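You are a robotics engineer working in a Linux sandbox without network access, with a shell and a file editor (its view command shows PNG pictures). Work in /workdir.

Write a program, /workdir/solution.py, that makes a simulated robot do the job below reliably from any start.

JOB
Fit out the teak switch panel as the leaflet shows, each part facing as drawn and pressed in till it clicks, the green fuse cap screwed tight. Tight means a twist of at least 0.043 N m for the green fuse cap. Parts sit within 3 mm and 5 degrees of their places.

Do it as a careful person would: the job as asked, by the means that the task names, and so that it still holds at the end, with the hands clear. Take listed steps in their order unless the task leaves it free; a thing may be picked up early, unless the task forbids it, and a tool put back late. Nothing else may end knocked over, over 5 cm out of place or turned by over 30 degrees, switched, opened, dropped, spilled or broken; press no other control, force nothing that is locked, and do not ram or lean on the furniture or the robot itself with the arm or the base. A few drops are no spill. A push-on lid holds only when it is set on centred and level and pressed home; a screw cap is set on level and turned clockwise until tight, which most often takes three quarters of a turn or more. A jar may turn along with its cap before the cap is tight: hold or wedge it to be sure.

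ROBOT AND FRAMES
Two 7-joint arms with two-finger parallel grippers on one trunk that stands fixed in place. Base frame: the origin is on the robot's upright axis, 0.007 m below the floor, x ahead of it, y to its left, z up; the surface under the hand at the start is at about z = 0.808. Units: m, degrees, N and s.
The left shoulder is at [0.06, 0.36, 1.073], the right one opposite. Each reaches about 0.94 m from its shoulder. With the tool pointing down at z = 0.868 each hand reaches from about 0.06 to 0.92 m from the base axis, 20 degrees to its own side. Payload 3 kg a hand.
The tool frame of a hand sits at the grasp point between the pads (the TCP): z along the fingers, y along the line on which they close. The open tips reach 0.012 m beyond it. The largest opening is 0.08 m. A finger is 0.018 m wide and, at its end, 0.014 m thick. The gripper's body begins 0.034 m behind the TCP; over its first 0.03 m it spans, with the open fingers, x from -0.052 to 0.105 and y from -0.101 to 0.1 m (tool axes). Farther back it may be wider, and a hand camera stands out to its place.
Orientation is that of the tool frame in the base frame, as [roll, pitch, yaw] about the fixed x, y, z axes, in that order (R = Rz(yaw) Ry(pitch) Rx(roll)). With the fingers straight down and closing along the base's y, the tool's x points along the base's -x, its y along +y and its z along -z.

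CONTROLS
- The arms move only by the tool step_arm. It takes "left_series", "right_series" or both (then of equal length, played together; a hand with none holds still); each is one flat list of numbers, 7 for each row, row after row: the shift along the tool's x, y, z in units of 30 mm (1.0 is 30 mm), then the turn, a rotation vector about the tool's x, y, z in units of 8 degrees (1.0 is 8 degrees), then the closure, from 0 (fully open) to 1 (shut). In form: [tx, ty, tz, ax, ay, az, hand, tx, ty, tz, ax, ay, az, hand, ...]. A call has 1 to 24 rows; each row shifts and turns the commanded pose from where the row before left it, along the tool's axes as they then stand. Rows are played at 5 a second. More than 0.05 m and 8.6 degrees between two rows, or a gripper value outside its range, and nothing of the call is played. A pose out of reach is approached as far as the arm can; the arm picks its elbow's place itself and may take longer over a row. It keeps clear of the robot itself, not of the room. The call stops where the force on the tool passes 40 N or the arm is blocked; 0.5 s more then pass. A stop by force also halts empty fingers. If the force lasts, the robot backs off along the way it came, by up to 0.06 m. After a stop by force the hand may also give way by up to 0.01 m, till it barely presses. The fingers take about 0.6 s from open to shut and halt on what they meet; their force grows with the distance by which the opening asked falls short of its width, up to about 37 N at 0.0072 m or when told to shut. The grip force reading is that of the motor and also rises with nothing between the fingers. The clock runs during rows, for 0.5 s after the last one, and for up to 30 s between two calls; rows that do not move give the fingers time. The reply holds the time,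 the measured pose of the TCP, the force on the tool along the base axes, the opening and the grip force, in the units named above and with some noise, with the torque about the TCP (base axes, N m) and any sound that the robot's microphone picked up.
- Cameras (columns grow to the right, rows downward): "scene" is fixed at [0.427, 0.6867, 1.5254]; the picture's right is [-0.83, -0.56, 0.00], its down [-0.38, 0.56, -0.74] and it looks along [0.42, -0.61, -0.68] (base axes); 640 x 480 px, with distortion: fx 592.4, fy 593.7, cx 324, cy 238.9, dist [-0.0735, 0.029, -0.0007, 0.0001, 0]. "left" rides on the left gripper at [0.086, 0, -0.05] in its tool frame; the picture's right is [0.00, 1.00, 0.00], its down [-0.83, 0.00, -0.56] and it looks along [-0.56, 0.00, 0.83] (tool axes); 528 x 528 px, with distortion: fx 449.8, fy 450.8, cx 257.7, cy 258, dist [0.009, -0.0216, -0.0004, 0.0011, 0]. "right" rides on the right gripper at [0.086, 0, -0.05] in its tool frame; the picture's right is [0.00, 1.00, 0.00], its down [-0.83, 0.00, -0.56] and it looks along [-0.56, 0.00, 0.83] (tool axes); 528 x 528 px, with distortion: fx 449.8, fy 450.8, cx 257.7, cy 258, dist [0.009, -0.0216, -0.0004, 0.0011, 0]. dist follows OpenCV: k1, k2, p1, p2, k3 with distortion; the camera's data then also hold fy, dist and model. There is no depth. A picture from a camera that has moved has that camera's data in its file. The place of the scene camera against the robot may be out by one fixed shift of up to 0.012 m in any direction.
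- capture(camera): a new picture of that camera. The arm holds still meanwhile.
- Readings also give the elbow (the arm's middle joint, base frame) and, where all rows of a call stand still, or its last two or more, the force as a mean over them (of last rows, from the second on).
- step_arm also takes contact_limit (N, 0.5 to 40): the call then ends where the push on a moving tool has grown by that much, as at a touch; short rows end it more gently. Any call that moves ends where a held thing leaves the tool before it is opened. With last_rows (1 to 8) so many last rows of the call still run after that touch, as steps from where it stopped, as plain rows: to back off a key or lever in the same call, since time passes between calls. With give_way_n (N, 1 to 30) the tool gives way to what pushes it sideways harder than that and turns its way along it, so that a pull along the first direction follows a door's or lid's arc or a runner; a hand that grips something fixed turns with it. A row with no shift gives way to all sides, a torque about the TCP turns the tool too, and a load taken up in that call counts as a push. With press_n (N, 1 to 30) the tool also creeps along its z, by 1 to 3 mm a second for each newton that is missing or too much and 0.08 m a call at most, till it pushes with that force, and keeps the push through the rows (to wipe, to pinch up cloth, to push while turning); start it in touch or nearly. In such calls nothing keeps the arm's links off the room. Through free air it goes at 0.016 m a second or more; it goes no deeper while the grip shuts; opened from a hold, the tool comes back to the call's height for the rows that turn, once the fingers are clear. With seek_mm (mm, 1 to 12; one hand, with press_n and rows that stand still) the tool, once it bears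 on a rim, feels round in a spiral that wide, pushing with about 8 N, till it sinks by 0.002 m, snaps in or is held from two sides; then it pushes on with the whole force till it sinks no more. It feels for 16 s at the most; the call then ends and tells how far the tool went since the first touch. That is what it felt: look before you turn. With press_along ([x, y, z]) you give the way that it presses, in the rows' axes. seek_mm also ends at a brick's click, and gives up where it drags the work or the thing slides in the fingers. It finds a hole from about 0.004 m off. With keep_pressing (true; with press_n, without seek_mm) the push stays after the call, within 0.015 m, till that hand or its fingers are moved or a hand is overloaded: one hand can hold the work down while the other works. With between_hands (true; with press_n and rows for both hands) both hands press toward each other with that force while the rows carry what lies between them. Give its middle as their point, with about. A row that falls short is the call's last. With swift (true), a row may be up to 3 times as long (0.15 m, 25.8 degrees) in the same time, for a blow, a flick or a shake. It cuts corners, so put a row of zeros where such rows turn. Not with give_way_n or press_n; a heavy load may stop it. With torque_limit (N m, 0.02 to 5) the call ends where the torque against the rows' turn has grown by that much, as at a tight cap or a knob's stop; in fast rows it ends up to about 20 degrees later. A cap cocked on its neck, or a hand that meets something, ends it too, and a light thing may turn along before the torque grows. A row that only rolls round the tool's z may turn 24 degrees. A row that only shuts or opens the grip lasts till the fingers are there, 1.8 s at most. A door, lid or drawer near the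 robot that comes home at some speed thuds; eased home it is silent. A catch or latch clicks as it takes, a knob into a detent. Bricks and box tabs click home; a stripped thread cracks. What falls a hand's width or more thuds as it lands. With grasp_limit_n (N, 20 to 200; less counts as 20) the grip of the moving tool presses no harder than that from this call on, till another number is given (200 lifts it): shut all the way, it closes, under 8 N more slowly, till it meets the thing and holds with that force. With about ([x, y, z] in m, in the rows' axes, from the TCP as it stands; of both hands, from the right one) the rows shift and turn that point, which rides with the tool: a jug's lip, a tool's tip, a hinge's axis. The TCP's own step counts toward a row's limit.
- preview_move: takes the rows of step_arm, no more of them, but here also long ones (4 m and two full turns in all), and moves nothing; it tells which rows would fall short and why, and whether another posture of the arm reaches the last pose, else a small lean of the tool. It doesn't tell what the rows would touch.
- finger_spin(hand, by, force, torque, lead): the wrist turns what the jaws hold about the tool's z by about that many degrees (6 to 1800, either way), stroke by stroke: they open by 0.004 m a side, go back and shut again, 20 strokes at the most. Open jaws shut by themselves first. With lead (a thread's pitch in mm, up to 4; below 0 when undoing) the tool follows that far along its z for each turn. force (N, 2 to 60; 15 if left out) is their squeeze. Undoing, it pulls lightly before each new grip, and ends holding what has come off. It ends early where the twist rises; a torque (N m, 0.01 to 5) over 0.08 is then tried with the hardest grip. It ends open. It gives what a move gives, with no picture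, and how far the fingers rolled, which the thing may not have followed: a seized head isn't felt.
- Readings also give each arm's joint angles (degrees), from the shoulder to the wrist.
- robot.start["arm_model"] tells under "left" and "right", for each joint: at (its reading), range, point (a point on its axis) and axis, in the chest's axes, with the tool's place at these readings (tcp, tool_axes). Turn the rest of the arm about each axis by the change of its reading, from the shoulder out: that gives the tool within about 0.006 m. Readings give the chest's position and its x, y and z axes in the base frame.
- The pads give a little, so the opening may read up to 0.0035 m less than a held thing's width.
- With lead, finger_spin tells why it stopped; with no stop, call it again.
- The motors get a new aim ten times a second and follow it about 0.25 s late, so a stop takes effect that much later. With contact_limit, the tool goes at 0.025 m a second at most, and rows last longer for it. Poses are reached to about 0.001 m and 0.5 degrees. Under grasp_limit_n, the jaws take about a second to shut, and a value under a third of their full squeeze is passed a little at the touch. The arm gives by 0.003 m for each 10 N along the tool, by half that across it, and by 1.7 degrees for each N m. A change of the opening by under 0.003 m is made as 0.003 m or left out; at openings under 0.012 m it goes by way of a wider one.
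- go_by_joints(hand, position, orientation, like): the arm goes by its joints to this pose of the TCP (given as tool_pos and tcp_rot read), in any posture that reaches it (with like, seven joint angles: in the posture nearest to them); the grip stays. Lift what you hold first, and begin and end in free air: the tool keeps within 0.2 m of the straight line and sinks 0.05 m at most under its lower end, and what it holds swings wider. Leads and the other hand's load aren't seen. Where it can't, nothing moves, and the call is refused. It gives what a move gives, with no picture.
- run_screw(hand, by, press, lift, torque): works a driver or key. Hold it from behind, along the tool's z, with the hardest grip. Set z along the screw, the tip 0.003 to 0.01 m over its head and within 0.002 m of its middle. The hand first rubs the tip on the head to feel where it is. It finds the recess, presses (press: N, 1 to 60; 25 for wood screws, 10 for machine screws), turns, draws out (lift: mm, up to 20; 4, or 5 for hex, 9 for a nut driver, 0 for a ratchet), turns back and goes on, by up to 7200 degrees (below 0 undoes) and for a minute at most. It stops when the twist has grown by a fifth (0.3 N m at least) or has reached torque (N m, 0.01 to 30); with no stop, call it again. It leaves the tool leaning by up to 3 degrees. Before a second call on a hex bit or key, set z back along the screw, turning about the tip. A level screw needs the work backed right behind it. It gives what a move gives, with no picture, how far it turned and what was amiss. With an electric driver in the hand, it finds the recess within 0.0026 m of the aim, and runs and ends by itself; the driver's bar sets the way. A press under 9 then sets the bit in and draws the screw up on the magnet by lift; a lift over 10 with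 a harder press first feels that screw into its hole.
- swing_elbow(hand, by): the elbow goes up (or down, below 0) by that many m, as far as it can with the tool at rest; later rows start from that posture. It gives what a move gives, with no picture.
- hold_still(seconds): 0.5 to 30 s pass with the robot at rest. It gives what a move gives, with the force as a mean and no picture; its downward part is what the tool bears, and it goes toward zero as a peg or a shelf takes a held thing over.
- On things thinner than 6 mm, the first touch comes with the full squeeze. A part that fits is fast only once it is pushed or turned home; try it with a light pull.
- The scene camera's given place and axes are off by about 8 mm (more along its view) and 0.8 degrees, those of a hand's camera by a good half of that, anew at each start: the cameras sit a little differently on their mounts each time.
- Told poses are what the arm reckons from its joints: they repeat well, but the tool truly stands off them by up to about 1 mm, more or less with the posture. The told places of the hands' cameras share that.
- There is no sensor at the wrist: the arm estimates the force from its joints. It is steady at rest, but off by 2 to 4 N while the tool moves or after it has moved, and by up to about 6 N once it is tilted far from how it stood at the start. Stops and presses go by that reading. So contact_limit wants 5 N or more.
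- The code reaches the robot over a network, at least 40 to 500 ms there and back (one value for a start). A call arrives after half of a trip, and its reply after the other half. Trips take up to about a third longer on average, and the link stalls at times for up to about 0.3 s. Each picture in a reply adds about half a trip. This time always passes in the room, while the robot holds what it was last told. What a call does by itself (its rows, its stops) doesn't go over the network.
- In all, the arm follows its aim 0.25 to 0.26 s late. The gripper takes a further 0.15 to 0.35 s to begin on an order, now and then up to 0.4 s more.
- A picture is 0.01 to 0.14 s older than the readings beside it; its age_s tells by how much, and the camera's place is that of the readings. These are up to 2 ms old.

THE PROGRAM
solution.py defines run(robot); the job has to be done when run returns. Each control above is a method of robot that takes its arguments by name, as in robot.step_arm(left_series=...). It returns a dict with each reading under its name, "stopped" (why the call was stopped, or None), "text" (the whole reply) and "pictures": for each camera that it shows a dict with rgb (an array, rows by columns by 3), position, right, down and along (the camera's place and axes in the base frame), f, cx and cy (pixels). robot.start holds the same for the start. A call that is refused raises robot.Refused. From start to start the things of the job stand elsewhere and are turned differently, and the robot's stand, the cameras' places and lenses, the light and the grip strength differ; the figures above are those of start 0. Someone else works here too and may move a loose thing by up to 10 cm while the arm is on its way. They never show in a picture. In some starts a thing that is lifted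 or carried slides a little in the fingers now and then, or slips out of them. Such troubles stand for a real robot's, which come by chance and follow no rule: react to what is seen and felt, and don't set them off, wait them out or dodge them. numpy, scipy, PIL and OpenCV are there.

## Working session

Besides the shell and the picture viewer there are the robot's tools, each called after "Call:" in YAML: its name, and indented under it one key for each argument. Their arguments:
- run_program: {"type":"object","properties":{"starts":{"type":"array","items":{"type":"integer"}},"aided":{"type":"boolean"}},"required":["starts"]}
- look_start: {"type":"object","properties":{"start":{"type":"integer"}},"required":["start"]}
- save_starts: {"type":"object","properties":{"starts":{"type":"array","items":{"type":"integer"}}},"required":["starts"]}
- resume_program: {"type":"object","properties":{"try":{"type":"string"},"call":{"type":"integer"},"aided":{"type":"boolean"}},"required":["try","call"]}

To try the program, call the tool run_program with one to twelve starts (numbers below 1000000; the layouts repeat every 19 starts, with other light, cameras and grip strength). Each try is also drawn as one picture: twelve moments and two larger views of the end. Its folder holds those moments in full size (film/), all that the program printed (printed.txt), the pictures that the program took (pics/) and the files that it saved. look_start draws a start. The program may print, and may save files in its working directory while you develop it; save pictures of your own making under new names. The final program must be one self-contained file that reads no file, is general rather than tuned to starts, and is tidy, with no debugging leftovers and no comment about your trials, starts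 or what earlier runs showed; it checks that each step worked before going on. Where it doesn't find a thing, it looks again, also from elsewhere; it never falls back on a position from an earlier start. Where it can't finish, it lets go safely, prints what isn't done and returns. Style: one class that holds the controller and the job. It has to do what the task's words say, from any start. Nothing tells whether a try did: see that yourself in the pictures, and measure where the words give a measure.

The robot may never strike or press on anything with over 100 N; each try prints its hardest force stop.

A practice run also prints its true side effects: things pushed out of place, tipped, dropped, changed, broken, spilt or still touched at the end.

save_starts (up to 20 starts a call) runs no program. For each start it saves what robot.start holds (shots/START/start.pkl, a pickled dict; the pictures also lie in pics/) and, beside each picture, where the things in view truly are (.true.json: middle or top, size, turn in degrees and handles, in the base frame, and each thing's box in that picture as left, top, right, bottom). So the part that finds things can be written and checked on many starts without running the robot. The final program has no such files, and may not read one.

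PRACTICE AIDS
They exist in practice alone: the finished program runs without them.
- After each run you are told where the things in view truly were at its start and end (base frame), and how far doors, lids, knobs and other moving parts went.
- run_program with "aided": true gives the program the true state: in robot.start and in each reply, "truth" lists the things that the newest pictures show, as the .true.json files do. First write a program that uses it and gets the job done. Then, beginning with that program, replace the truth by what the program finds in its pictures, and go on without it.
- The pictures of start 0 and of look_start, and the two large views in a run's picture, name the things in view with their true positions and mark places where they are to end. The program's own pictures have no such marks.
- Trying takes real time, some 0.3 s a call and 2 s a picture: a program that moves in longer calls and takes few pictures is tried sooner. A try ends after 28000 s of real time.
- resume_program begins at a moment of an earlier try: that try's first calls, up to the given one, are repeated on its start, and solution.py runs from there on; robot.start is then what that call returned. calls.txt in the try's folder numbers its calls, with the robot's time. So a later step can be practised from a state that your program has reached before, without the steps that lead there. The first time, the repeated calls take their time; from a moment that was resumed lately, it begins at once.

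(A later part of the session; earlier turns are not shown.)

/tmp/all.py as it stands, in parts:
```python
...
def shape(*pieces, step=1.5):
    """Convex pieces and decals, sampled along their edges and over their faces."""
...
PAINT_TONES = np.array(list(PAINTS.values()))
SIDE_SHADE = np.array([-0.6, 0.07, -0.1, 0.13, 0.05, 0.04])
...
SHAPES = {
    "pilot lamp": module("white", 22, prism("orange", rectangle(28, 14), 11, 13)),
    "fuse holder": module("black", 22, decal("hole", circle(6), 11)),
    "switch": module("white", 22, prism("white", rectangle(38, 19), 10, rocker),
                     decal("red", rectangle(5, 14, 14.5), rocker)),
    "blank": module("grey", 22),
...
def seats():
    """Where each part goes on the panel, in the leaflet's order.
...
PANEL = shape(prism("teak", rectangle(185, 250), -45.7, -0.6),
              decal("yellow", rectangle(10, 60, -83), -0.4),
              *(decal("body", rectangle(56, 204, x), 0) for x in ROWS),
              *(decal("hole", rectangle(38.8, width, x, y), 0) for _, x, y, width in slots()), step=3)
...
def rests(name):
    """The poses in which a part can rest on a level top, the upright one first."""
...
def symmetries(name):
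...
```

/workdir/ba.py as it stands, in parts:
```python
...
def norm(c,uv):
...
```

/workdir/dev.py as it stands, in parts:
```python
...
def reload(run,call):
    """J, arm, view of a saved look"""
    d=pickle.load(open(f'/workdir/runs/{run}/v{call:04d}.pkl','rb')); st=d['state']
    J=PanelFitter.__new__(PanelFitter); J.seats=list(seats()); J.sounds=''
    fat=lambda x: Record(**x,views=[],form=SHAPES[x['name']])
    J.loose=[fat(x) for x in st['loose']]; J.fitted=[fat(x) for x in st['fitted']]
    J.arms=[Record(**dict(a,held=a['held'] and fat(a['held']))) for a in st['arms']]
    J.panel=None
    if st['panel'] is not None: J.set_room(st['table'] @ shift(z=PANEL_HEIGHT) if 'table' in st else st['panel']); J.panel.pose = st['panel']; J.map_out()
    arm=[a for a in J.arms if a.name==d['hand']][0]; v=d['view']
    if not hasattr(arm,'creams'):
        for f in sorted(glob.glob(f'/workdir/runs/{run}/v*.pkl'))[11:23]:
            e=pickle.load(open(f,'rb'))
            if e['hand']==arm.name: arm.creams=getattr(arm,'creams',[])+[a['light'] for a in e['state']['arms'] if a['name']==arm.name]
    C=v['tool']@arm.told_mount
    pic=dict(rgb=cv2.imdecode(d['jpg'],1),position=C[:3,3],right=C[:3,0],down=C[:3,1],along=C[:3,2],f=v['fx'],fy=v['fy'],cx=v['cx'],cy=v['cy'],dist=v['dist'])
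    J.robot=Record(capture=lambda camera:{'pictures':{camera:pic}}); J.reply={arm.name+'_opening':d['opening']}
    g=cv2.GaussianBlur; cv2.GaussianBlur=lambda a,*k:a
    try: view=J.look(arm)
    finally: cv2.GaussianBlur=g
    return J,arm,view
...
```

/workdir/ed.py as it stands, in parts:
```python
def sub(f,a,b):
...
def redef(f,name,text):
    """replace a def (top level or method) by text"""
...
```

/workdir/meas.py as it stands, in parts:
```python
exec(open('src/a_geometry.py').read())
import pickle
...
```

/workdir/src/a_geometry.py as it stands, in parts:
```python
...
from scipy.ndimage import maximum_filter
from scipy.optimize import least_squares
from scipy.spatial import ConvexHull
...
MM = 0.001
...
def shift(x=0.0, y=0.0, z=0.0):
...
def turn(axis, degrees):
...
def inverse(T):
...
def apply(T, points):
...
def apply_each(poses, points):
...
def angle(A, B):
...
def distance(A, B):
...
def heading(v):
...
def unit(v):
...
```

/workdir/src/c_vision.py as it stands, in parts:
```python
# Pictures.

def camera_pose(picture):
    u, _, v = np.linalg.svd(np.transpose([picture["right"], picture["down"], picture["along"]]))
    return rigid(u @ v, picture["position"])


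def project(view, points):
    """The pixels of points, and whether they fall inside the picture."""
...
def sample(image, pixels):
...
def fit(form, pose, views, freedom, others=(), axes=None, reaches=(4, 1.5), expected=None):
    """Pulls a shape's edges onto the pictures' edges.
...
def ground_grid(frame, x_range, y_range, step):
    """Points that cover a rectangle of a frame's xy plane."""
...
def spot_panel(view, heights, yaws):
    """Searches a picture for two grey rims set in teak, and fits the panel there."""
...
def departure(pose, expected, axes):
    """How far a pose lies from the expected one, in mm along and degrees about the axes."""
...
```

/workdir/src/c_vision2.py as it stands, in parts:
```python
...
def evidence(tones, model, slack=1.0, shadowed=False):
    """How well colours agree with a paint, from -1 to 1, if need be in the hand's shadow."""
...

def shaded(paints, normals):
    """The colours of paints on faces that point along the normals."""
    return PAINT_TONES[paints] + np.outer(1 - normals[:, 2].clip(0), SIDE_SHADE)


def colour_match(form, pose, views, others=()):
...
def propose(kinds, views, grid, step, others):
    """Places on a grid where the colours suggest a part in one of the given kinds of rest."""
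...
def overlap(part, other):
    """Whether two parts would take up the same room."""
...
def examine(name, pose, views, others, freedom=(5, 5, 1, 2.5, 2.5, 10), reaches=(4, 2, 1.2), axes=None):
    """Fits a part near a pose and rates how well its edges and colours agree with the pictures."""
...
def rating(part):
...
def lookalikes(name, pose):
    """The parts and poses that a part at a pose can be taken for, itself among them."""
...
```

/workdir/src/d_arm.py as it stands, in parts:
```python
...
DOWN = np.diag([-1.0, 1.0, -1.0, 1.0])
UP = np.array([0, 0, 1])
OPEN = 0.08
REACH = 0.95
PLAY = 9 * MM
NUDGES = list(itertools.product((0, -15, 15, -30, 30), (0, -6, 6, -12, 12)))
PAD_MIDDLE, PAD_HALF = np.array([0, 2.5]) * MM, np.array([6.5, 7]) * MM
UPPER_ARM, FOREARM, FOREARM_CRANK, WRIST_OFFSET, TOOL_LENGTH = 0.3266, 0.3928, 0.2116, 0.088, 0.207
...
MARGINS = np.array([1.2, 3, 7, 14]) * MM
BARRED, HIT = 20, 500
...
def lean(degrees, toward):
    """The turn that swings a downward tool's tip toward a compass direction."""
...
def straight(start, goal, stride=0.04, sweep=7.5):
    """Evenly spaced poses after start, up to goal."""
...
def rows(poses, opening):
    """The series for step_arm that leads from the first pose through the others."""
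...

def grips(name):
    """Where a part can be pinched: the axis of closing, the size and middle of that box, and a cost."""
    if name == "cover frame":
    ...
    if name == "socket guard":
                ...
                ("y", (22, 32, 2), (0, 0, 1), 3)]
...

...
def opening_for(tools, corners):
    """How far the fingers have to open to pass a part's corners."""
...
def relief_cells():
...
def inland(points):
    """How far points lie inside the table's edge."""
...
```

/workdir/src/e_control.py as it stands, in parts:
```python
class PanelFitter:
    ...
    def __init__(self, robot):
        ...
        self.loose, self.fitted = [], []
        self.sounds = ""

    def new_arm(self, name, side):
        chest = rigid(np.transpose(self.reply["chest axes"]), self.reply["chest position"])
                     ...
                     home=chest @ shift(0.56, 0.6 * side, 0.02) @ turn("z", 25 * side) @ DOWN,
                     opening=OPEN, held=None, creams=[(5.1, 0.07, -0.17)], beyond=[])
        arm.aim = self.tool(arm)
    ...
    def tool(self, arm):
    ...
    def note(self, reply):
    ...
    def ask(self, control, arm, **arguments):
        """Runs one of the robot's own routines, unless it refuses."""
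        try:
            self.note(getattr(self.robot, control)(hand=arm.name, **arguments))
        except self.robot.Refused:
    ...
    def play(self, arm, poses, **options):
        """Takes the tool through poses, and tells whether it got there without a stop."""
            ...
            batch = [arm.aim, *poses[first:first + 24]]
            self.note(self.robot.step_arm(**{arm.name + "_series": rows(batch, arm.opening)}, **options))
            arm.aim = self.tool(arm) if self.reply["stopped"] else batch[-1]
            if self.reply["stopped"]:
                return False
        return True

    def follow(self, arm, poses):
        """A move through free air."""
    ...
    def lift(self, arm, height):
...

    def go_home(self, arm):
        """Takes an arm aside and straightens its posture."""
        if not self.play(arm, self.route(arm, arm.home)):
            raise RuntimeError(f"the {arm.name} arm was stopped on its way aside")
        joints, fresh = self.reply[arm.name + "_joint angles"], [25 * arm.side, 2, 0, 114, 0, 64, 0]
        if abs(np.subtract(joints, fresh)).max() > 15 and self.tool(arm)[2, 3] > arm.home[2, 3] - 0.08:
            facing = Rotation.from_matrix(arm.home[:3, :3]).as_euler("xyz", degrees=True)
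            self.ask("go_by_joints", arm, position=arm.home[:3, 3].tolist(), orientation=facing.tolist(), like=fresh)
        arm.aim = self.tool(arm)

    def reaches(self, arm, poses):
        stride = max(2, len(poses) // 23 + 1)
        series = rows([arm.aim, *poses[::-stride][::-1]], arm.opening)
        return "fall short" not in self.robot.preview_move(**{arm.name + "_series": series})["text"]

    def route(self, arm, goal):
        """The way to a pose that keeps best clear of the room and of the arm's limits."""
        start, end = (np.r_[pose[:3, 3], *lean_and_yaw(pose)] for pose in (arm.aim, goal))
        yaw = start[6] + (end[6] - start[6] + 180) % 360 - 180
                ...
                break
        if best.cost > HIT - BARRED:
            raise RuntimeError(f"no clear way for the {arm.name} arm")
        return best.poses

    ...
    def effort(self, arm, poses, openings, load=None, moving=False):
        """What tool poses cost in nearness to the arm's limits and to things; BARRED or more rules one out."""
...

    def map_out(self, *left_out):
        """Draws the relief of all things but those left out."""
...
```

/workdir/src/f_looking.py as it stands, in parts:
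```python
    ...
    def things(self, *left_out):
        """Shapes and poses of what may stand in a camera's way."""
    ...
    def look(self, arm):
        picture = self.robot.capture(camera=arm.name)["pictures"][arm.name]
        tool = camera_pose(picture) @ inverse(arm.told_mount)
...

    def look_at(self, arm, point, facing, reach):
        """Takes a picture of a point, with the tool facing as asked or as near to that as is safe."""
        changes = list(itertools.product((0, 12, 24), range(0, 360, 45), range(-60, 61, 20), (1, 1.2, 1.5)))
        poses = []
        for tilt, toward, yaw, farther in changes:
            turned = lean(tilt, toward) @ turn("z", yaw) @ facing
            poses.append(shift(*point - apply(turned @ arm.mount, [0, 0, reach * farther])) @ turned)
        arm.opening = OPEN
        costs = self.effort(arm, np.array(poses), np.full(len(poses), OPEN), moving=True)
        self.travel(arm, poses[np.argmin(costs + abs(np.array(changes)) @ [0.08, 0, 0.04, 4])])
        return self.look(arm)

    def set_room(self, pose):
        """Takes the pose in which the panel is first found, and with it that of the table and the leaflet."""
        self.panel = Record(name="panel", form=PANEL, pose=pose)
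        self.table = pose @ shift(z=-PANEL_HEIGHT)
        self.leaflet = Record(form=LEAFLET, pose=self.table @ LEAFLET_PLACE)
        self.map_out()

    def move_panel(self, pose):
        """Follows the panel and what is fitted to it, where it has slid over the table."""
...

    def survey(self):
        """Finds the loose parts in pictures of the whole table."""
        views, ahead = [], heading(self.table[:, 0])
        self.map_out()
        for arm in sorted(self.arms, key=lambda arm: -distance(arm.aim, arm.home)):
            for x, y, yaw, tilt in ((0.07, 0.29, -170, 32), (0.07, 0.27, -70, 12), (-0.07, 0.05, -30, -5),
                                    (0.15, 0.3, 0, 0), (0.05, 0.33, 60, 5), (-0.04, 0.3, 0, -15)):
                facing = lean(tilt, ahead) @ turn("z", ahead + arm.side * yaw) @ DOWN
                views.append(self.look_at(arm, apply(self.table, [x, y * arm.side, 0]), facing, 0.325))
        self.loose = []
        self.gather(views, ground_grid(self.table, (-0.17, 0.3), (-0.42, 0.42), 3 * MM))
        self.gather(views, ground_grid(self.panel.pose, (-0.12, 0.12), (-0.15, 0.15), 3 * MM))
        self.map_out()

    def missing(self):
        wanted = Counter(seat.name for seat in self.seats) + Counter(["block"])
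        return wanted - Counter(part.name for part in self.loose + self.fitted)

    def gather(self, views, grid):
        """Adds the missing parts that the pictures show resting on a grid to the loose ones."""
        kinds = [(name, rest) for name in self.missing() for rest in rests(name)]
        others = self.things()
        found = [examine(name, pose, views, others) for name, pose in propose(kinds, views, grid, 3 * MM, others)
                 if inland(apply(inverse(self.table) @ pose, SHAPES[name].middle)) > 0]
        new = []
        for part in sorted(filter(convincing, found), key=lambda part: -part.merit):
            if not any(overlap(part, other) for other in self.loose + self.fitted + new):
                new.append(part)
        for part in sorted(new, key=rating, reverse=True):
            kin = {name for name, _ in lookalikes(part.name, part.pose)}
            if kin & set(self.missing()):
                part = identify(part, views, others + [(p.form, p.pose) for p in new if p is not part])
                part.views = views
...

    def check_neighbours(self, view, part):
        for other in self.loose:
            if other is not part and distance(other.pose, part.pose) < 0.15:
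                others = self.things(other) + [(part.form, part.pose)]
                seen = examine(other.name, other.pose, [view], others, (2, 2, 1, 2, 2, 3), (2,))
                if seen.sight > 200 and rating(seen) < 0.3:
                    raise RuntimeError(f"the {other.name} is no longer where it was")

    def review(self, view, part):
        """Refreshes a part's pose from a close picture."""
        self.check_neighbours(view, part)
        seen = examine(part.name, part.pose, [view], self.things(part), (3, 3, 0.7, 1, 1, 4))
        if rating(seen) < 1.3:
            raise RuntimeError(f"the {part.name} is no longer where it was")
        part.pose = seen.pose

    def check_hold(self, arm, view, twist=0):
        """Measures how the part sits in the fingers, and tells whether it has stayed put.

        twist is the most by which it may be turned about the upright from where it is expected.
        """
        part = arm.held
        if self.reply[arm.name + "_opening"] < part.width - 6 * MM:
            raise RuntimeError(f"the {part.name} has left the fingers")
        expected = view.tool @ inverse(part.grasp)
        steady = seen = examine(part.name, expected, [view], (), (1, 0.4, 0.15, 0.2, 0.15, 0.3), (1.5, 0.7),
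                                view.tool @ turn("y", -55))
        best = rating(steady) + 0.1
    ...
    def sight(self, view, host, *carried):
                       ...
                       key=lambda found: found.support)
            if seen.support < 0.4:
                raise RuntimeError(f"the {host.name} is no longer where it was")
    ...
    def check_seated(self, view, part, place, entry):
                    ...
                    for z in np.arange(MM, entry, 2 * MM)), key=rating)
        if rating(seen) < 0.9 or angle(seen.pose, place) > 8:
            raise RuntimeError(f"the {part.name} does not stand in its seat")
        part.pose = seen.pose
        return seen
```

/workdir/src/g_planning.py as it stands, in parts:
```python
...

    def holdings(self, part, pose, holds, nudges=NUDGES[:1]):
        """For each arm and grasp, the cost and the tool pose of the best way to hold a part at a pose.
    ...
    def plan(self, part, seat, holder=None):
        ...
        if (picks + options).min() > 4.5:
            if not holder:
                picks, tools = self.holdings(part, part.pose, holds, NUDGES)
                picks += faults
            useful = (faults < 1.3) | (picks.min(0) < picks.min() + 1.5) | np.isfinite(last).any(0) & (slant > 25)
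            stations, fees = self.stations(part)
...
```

```bash
cd /workdir && cp -r src /tmp/src_018 && python - <<'EOF'
from ed import *
# ---------------------------------------------------------------- vision
redef('src/c_vision2.py','shaded','''
def shaded(paints, normals):
    """The colours of paints on faces that point along the normals."""
    return PAINT_TONES[paints] + (1 - normals[..., 2:].clip(0)) * SIDE_SHADE
''')
redef('src/c_vision2.py','identify','''
def readings(part, views, others, freedom=(2, 2, 1, 2, 2, 8)):
    """For each name that a part may have, the pose that agrees best with the pictures."""
    options = [examine(name, pose, views, others, freedom, (2, 1.2))
               for name, pose in lookalikes(part.name, part.pose)]
    return {option.name: option for option in sorted(options, key=lambda option: option.merit)}


def backdrop(view, things):
    """Coarse maps of a picture: how far away the known things are, and where they look as they should."""
    points = np.vstack([apply(pose, form.dot) for form, pose in things])
    models = np.vstack([shaded(form.dot_paint, form.dot_normal @ pose[:3, :3].T) for form, pose in things])
    pixels, inside = project(view, points)
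    ranges = np.linalg.norm(points - view.pose[:3, 3], axis=1)
    order = np.flatnonzero(inside)[np.argsort(-ranges[inside])]
    maps = np.full((*np.array(view.rgb.shape[:2]) // PATCH + 1, 2), [np.inf, 0])
    if len(order):
        usual = evidence(sample(view.tones, pixels[order]), models[order], 1.3) > 0
        maps[tuple(pixels[order].astype(int).T[::-1] // PATCH)] = np.c_[ranges[order], usual]
    return maps


def novelty(points, normals, models, views, backdrops):
    """The colour evidence for points that the known things do not account for, and its weight."""
    total = weight = 0
    for view, maps in zip(views, backdrops):
        pixels, inside = project(view, points)
        patch = (pixels * inside[..., None]).astype(int) // PATCH
        behind, usual = np.moveaxis(maps[patch[..., 1], patch[..., 0]], -1, 0)
        sight = view.pose[:3, 3] - points
        ranges = np.linalg.norm(sight, axis=-1)
        slant = (sight * normals).sum(-1).clip(0) / ranges * (inside & (ranges < behind + 3 * MM))
        tones = sample(view.tones, pixels)
        agreement = np.max([evidence(tones, model, 1.2) for model in models], axis=0)
        total, weight = total + slant * np.minimum(agreement, 1 - usual), weight + slant
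    return total, weight


def hunt(name, surface, views, others, chance):
    """Poses in which a part may lie askew anywhere on a surface, by a random search on its colours."""
    form = SHAPES[name]
    backdrops = [backdrop(view, others) for view in views]
    paints = [PAINT_TONES[paint] + shade * SIDE_SHADE for paint, count in Counter(form.dot_paint).items()
              if count > len(form.dot) / 5 for shade in (0.1, 0.7)]
    total, weight = novelty(surface + [0, 0, 8 * MM], UP, paints, views, backdrops)
    promise = cv2.blur(total / (weight + 1), (3, 3))
    some = chance.choice(len(form.dot), 100, replace=False)
    for _ in range(3):
        spot = surface.reshape(-1, 3)[promise.argmax()] + [0, 0, 10 * MM]
        promise[np.linalg.norm(surface - spot, axis=-1) < 0.04] = -1
        seeing = sorted(range(len(views)), key=lambda k: -unit(spot - views[k].pose[:3, 3]) @ views[k].pose[:3, 2])[:6]

        def score(poses):
            normals = form.dot_normal[some] @ poses[:, :3, :3].transpose(0, 2, 1)
            return novelty(apply_each(poses, form.dot[some]), normals, [shaded(form.dot_paint[some], normals)],
                           [views[k] for k in seeing], [backdrops[k] for k in seeing])[0].sum(1)

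        poses = np.tile(shift(*spot), (8000, 1, 1))
        tumble = 0.15 if name == "cover frame" else 1
        poses[:, :3, :3] = Rotation.from_quat(chance.normal(0, [tumble, tumble, 1, 1], (len(poses), 4))).as_matrix()
        poses[:, :3, 3] -= np.einsum("nij,nj->ni", poses[:, :3, :3], chance.choice(form.dot, len(poses)))
        for keep, size in zip(np.geomspace(200, 10, 24).astype(int), np.geomspace(7 * MM, MM, 24)):
            poses = poses[np.argsort(-score(poses))[:keep]]
            steps = chance.normal(0, size, (16, 6)) * chance.integers(2, size=(16, 6)) / np.repeat([1, form.radius], 3)
            trials = poses[:, None] @ np.array([np.eye(4), *map(nudge, steps)])
            poses = trials[range(keep), score(trials.reshape(-1, 4, 4)).reshape(keep, -1).argmax(1)]
        yield from poses
''')
sub('src/c_vision.py','# Pictures.\n','# Pictures.\n\nPATCH = 10\nASKEW = (4, 4, 4, 10, 10, 10)\n\n')
redef('src/f_looking.py','look_at','''
    def look_at(self, arm, point, facing, reach):
        """Takes a picture of a point, with the tool facing as asked or as near to that as is safe."""
        changes = list(itertools.product((0, 12, 24), range(0, 360, 45), range(-60, 61, 20), (1, 1.2, 1.5)))
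        poses = []
        for tilt, toward, yaw, farther in changes:
            turned = lean(tilt, toward) @ turn("z", yaw) @ facing
            poses.append(shift(*point - apply(turned @ arm.mount, [0, 0, reach * farther])) @ turned)
        return self.look_from(arm, np.array(poses), abs(np.array(changes)) @ [0.08, 0, 0.04, 4])

    def look_from(self, arm, poses, fees):
        """Takes a picture from the best of some tool poses that the arm gets to."""
        arm.opening = OPEN
        for _ in range(3):
            costs = self.effort(arm, poses, np.full(len(poses), OPEN), moving=True) + self.qualms(arm, poses)
            if self.try_travel(arm, poses[np.argmin(costs + fees)]):
                return self.look(arm)
        raise RuntimeError(f"the {arm.name} arm does not get to where it has to look")
''')
redef('src/f_looking.py','survey','''
    def survey(self):
        """Finds the panel and the loose parts anew, and looks from elsewhere while any is amiss."""
        views, ahead = [], heading(self.table[:, 0])
        for outlooks in OUTLOOKS:
            self.map_out()
            for arm in sorted(self.arms, key=lambda arm: -distance(arm.aim, arm.home)):
                for x, y, yaw, tilt in outlooks + self.chance.normal(0, [0.005, 0.005, 4, 1], (len(outlooks), 4)):
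                    facing = lean(tilt, ahead) @ turn("z", ahead + arm.side * yaw) @ DOWN
                    views.append(self.look_at(arm, apply(self.table, [x, y * arm.side, 0]), facing, 0.325))
            self.follow_panel(views)
            self.gather(views)
            if not self.amiss():
                break
        self.map_out()

    def follow_panel(self, views):
        plain = [Record(**vars(view) | {"tones": None}) for view in views]
        pose = self.panel.pose

        def fit_at(guess):
            riders = [(part.form, guess @ inverse(pose) @ part.pose) for part in self.fitted]
            return fit(PANEL, guess, plain, (8, 8, 1, 0.2, 0.2, 4), riders, reaches=(6, 3, 1.5))

        seen = fit_at(pose)
        for view in plain:
            if seen.support < 0.45:
                guess = spot_panel(view, [pose[2, 3]], heading(pose[:, 0]) + np.arange(-30, 31, 3)).pose
                seen = max(seen, fit_at(guess), key=lambda found: found.support)
        if seen.support > 0.35:
            self.move_panel(seen.pose)
''')
redef('src/f_looking.py','missing','''
    def wanted(self):
        return [seat.name for seat in self.seats[len(self.fitted):]] + ["block"]

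    def amiss(self):
        """The names of the parts that have not been made out clearly."""
        return Counter(self.wanted()[:-1]) - Counter(part.name for part in self.loose if rating(part) > 1.45)
''')
redef('src/f_looking.py','gather','''
    def gather(self, views):
        """Makes out the loose parts: where they were, at rest on the table, in the open seat, or askew."""
        known, self.loose = self.loose, []
        others, seat = self.things(), self.seats[len(self.fitted)]
        kinds = [(name, rest) for name in set(self.wanted()) for rest in rests(name)]
        guesses = [(part.name, part.pose) for part in known]
        guesses += [(seat.name, self.panel.pose @ seat.place @ shift(z=z)) for z in np.arange(MM, seat.entry, 3 * MM)]
        guesses += propose(kinds, views, ground_grid(self.table, (-0.17, 0.3), (-0.42, 0.42), 3 * MM), 3 * MM, others)
        found = [examine(name, pose, views, others) for name, pose in guesses]
        self.name_parts(found, known, views)
        for name in self.amiss():
            self.loose = [part for part in self.loose if rating(part) > 1.45]
            self.map_out()
            surface = np.dstack([relief_cells(), self.relief[0] - MARGINS[0]])[::2, ::2]
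            surface[inland(surface) < 0, 2] = 10
            others = self.things()
            found += [examine(name, pose, views, others, ASKEW, (4, 3, 2, 1.2))
                      for pose in hunt(name, apply(self.table, surface), views, others, self.chance)]
            self.name_parts(found, known, views)

    def name_parts(self, found, known, views):
        """Takes the best finds as the loose parts, and shares the wanted names out among them."""
        self.loose = []
        for part in sorted(filter(convincing, found), key=lambda part: -part.merit):
            on_table = inland(apply(inverse(self.table) @ part.pose, part.form.middle)) > 0
            if on_table and not any(overlap(part, other) for other in self.loose + self.fitted):
                self.loose.append(part)
        wanted = self.wanted()
        options = [readings(part, views, self.things(part)) for part in self.loose]
        worth = np.zeros((len(options), len(wanted)))
        for (i, named), (j, name) in itertools.product(enumerate(options), enumerate(wanted)):
            if name in named:
                stayed = any(old.name == name and distance(old.pose, named[name].pose) < 5 * MM for old in known)
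                worth[i, j] = max(named[name].merit / (named[name].sight + 300) + 0.05 * stayed, 0)
        self.loose = []
        for i, j in zip(*linear_sum_assignment(worth, maximize=True)):
            if worth[i, j] > 0.5 * worth[i].max():
                part = options[i][wanted[j]]
                part.odds = {name: min(rating(other) - rating(part), 0) for name, other in options[i].items()}
                self.loose.append(part)
''')
redef('src/f_looking.py','check_neighbours','''
    def check_neighbours(self, view, part):
        """Makes sure that the things around a part still lie as they did, and refreshes their poses."""
        for other in self.loose:
            if other is not part and distance(other.pose, part.pose) < 0.15:
                others = self.things(other) + [(part.form, part.pose)]
                seen = examine(other.name, other.pose, [view], others, (2, 2, 0.5, 1, 1, 2), (3, 1.5))
                if seen.sight > 250 and rating(seen) < 0.4:
                    raise RuntimeError(f"the {other.name} is no longer where it was")
                if seen.sight > 400 and rating(seen) > 1.7:
                    other.pose = seen.pose

    def recognise(self, view, part):
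        """Corrects a part's name and facing where a close picture plainly shows otherwise."""
        others = self.things(part)
        believed = examine(part.name, part.pose, [view], others, (1, 1, 1, 1, 1, 2), (2, 1.2))
        best = max(readings(part, [view], others, (1, 1, 1, 1, 1, 2)).values(),
                   key=lambda option: rating(option) + part.odds[option.name] * (option.name != part.name))
        if rating(best) + part.odds[best.name] < rating(believed) + 0.2 or best.name not in self.wanted():
            return True
        kin = [other for other in self.loose if other.name == best.name != part.name]
        if kin:
            mistaken = max(kin, key=lambda other: other.odds[part.name])
            mistaken.name, mistaken.form = part.name, part.form
        part.name, part.form, part.pose = best.name, best.form, best.pose
        return False
''')
sub('src/f_looking.py','''        if rating(seen) < 1.3:
            raise RuntimeError(f"the {part.name} is no longer where it was")
        part.pose = seen.pose
''','''        part.pose = seen.pose
        if not self.recognise(view, part):
            seen = examine(part.name, part.pose, [view], self.things(part))
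        if rating(seen) < 1.3:
            raise RuntimeError(f"the {part.name} is no longer where it was")
''')
redef('src/f_looking.py','check_hold','''
    def check_hold(self, arm, view):
        """Measures how the part sits in the fingers, and tells whether that is about as it was thought to."""
        part = arm.held
        if self.reply[arm.name + "_opening"] < part.width - 6 * MM:
            raise RuntimeError(f"the {part.name} has left the fingers")
        expected = view.tool @ inverse(part.grasp)
        steady = seen = examine(part.name, expected, [view], (), (1, 0.4, 0.15, 0.2, 0.15, 0.3), (1.5, 0.7),
                                view.tool @ turn("y", -55))
        best = rating(steady) + 0.1
        for shifts, pitches in (((-3, 0, 3), (-8, 0, 8)), ((-12, -6, 0, 6, 12), range(-45, 46, 15))):
            for x, z, pitch in itertools.product(shifts, shifts, pitches):
                pose = view.tool @ shift(x * MM, 0, z * MM) @ turn("y", pitch) @ inverse(part.grasp)
                freedom = (3, 0.7, 3, 1, 4 if pitch or x and z else 0.2, 1)
                trial = examine(part.name, pose, [view], (), freedom, (3, 1.5, 0.7), view.tool)
                merit = rating(trial) - 0.08 * np.linalg.norm(departure(trial.pose, expected, view.tool)) ** 0.5
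                if merit > best and trial.sight > steady.sight / 3:
                    best, seen = merit, trial
            if rating(seen) > 1.8:
                break
        if rating(seen) < 1:
            raise RuntimeError(f"the {part.name} is not made out in the fingers")
        part.pose, part.support = seen.pose, seen.support
        self.recognise(view, part)
        part.grasp = inverse(part.pose) @ view.tool
        return distance(part.pose, expected) < 2.5 * MM and angle(part.pose, expected) < 3
''')
sub('src/f_looking.py','if seen.support < 0.4:','if seen.support < 0.5:')
sub('src/f_looking.py','''        if rating(seen) < 0.9 or angle(seen.pose, place) > 8:
            raise RuntimeError(f"the {part.name} does not stand in its seat")
        part.pose = seen.pose
''','''        part.pose = seen.pose
        if rating(seen) < 1.1 or angle(seen.pose, place) > 8 or not self.recognise(view, part):
            raise RuntimeError(f"the {part.name} does not stand in its seat")
''')
sub('src/a_geometry.py','import least_squares','import least_squares, linear_sum_assignment')
sub('src/d_arm.py','''NUDGES = list(itertools.product((0, -15, 15, -30, 30), (0, -6, 6, -12, 12)))
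''','')
sub('src/d_arm.py','''def grips(name):''','''# Where the left hand's camera is aimed on the table, and the tool's yaw and lean; the right hand mirrors it.
OUTLOOKS = (np.array([(0.07, 0.29, -170, 32), (0.07, 0.27, -70, 12), (-0.07, 0.05, -30, -5),
                      (0.15, 0.3, 0, 0), (0.05, 0.33, 60, 5), (-0.04, 0.3, 0, -15)]),
            np.array([(-0.1, 0.22, 70, 0), (-0.1, 0.03, -90, 0), (-0.07, 0.08, -170, 50),
                      (0.06, 0.02, -80, 8), (0.06, 0.07, 0, 12), (0.17, 0.25, 50, 20)]))


def grips(name):''')
sub('src/d_arm.py','''9.8)}


# Where''','''9.8)}

# Where''')
# ---------------------------------------------------------------- control
sub('src/e_control.py','''        self.sounds = ""
''','''        self.sounds = ""
        self.chance = np.random.default_rng(0)
''')
sub('src/e_control.py','beyond=[]','mishaps=[]')
redef('src/e_control.py','note','''
    def call(self, control, **arguments):
        """Calls the robot, and keeps its latest readings and what it heard."""
        reply = getattr(self.robot, control)(**arguments)
        self.sounds += " ".join(line for line in reply["text"].splitlines() if line.startswith("heard"))
        if control not in ("capture", "preview_move"):
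            self.reply = reply
        return reply
''')
sub('src/e_control.py','self.note(getattr(self.robot, control)(hand=arm.name, **arguments))','self.call(control, hand=arm.name, **arguments)')
sub('src/e_control.py','self.note(self.robot.step_arm(**{arm.name + "_series": rows(batch, arm.opening)}, **options))','self.call("step_arm", **{arm.name + "_series": rows(batch, arm.opening)}, **options)')
sub('src/e_control.py','self.robot.preview_move(**','self.call("preview_move", **')
sub('src/f_looking.py','self.robot.capture(camera','self.call("capture", camera')
sub('dev.py',"{'pictures':{camera:pic}}","{'text':'','pictures':{camera:pic}}")
sub('dev.py',"J.sounds=''","J.sounds=''; J.chance=np.random.default_rng(0)")
sub('src/e_control.py','''            if self.reply["stopped"]:
                return False
''','''            if arm.held and "left the tool" in str(self.reply["stopped"]):
                raise RuntimeError(f"the {arm.held.name} has left the fingers")
            if self.reply["stopped"]:
                return False
''')
redef('src/e_control.py','travel','''
    def try_travel(self, arm, goal):
        """Goes to a pose with the elbow up, if need be from a fresh posture; tells whether there was a way."""
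        for other in self.arms:
            if other is not arm and distance(other.aim, other.home) > 0.02:
                self.go_home(other)
        poses = self.route(arm, goal)
        if not self.reaches(arm, poses) and not arm.held:
            self.go_home(arm)
            poses = self.route(arm, goal)
        if not self.reaches(arm, poses):
            arm.mishaps.append(goal)
            return False
        self.follow(arm, poses)
        if abs(self.reply[arm.name + "_joint angles"][2]) > 30:
            self.ask("swing_elbow", arm, by=0.2)
        return True

    def travel(self, arm, goal):
        if not self.try_travel(arm, goal):
            raise RuntimeError(f"the {arm.name} arm finds no way")
''')
sub('src/e_control.py','''        if not self.reaches(arm, poses) and not arm.held:
            self.go_home(arm)
            poses = self.route(arm, goal)
        if not self.reaches(arm, poses):
''','''        open_way = self.reaches(arm, poses)
        if not open_way and not arm.held:
            self.go_home(arm)
            poses = self.route(arm, goal)
            open_way = self.reaches(arm, poses)
        if not open_way:
''')
redef('src/e_control.py','go_home','''
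    def go_home(self, arm):
        """Takes an arm aside, and straightens its posture if it has wound itself up."""
        if not self.route(arm, arm.home):
            self.lift(arm, 0.08)
        self.play(arm, self.route(arm, arm.home) or straight(arm.aim, arm.home))
        joints, fresh = self.reply[arm.name + "_joint angles"], [25 * arm.side, 2, 0, 114, 0, 64, 0]
        if abs(np.subtract(joints, fresh)).max() > 45 and self.tool(arm)[2, 3] > arm.home[2, 3] - 0.08:
            facing = Rotation.from_matrix(arm.home[:3, :3]).as_euler("xyz", degrees=True)
            self.ask("go_by_joints", arm, position=arm.home[:3, 3].tolist(), orientation=facing.tolist(), like=fresh)
        if distance(self.tool(arm), arm.aim) > 0.01 or angle(self.tool(arm), arm.aim) > 4:
            arm.aim = self.tool(arm)
''')
sub('src/e_control.py','return "fall short" not in','return bool(poses) and "fall short" not in')
sub('src/e_control.py','''        if best.cost > HIT - BARRED:
            raise RuntimeError(f"no clear way for the {arm.name} arm")
        return best.poses''','''        return list(best.poses) if best.cost < HIT - BARRED else []''')
sub('src/e_control.py',"the arm's limits.\"\"\"\n        start","the arm's limits, if there is one.\"\"\"\n        start")
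sub('src/e_control.py','''    def map_out(''','''    def qualms(self, arm, poses):
        """A cost for tool poses that are like those at which something has gone wrong."""
        return sum(2.5 * (np.linalg.norm((poses - mishap) * [2.3, 2.3, 2.3, 6], axis=(1, 2)) < 1)
                   for mishap in arm.mishaps)

    def map_out(''')
# ---------------------------------------------------------------- planning
redef('src/g_planning.py','holdings','''
    def holdings(self, part, pose, holds):
        """For each arm and grasp, the cost and the tool pose of the best way to hold a part at a pose."""
        poses = pose @ symmetries(part.name)
        x, y, z = poses[:, 2, :3] @ holds[:, :3, :3].T
        way, hold = np.nonzero((z < -0.05) & (x > -0.85) & (abs(y) < 0.2))
        tools = poses[way] @ holds[hold]
        costs = np.full((len(self.arms), *z.shape), np.inf)
        costs[:, way, hold] = self.grip_costs(tools, opening_for(tools, apply(pose, part.form.corners)))
        return costs.min(1), poses[costs.argmin(1)] @ holds

    def grip_costs(self, tools, openings):
        """What tool poses cost for each arm."""
        costs = np.full((len(self.arms), len(tools)), np.inf)
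        for cost, arm in zip(costs, self.arms):
            near = (openings < OPEN + 3 * MM) & (np.linalg.norm(tools[:, :3, 3] - arm.shoulder, axis=1) < REACH)
            if near.any():
                cost[near] = self.effort(arm, tools[near], openings[near]) + self.qualms(arm, tools[near])
        return costs + 2 * (1 + tools[:, 2, 2]) ** 4
''')
sub('src/g_planning.py','''            if not holder:
                picks, tools = self.holdings(part, part.pose, holds, NUDGES)
                picks += faults
''','')
EOF
sed -i 's/beyond=/mishaps=/' dev.py; time python t_plan.py | python -c "
import sys,re
for l in sys.stdin:
    h,_,r=l.partition(': '); print(h,' | '.join(x for x in r.strip().split(' | ') if (m:=re.search(r' (\d+|inf)',x)) and float(m[1])>9 or 'NO' in x))"
```

```text
0 30s socket inf!!! at [ 191. -258.] | fuse c inf!!! at [ 230. -317.]
1 29s blank inf!!! at [ 46. 168.]
2 25s fuse c inf!!! at [ 173. -244.]
3 34s 
4 23s switch inf!!! at [207. 371.]
5 27s fuse c inf!!! at [  72. -188.]
6 25s fuse h inf!!! at [ 210. -347.] | switch inf!!! at [  75. -190.] | fuse c inf!!! at [ 137. -342.]
7 21s 
8 31s bell p inf!!! at [ 44. 168.]
9 31s switch inf!!! at [  81. -167.] | fuse c 15!!! r18/27:51>50 l18/27:40v>50 at [ -68. -387.]
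10 28s switch 22!!! r36/45:21>21 r45/54:50v>35 at [ 107. -350.] | socket inf!!! at [ 228. -337.]
11 31s socket inf!!! at [ 125. -253.]
12 15s 
13 30s fuse h inf!!! at [ 208. -341.]
14 29s fuse c inf!!! at [  92. -146.]
15 27s fuse h inf!!! at [ 218. -328.]
16 36s fuse c 16!!! r23/32:16v>0 l18/27:40v>50 at [ 197. -329.]
17 25s 
18 22s fuse c 15!!! r23/32:25>5 l18/27:55v>35 at [ 171. -317.]
real	4m23.701s
user	8m28.952s
sys	0m6.665s
```

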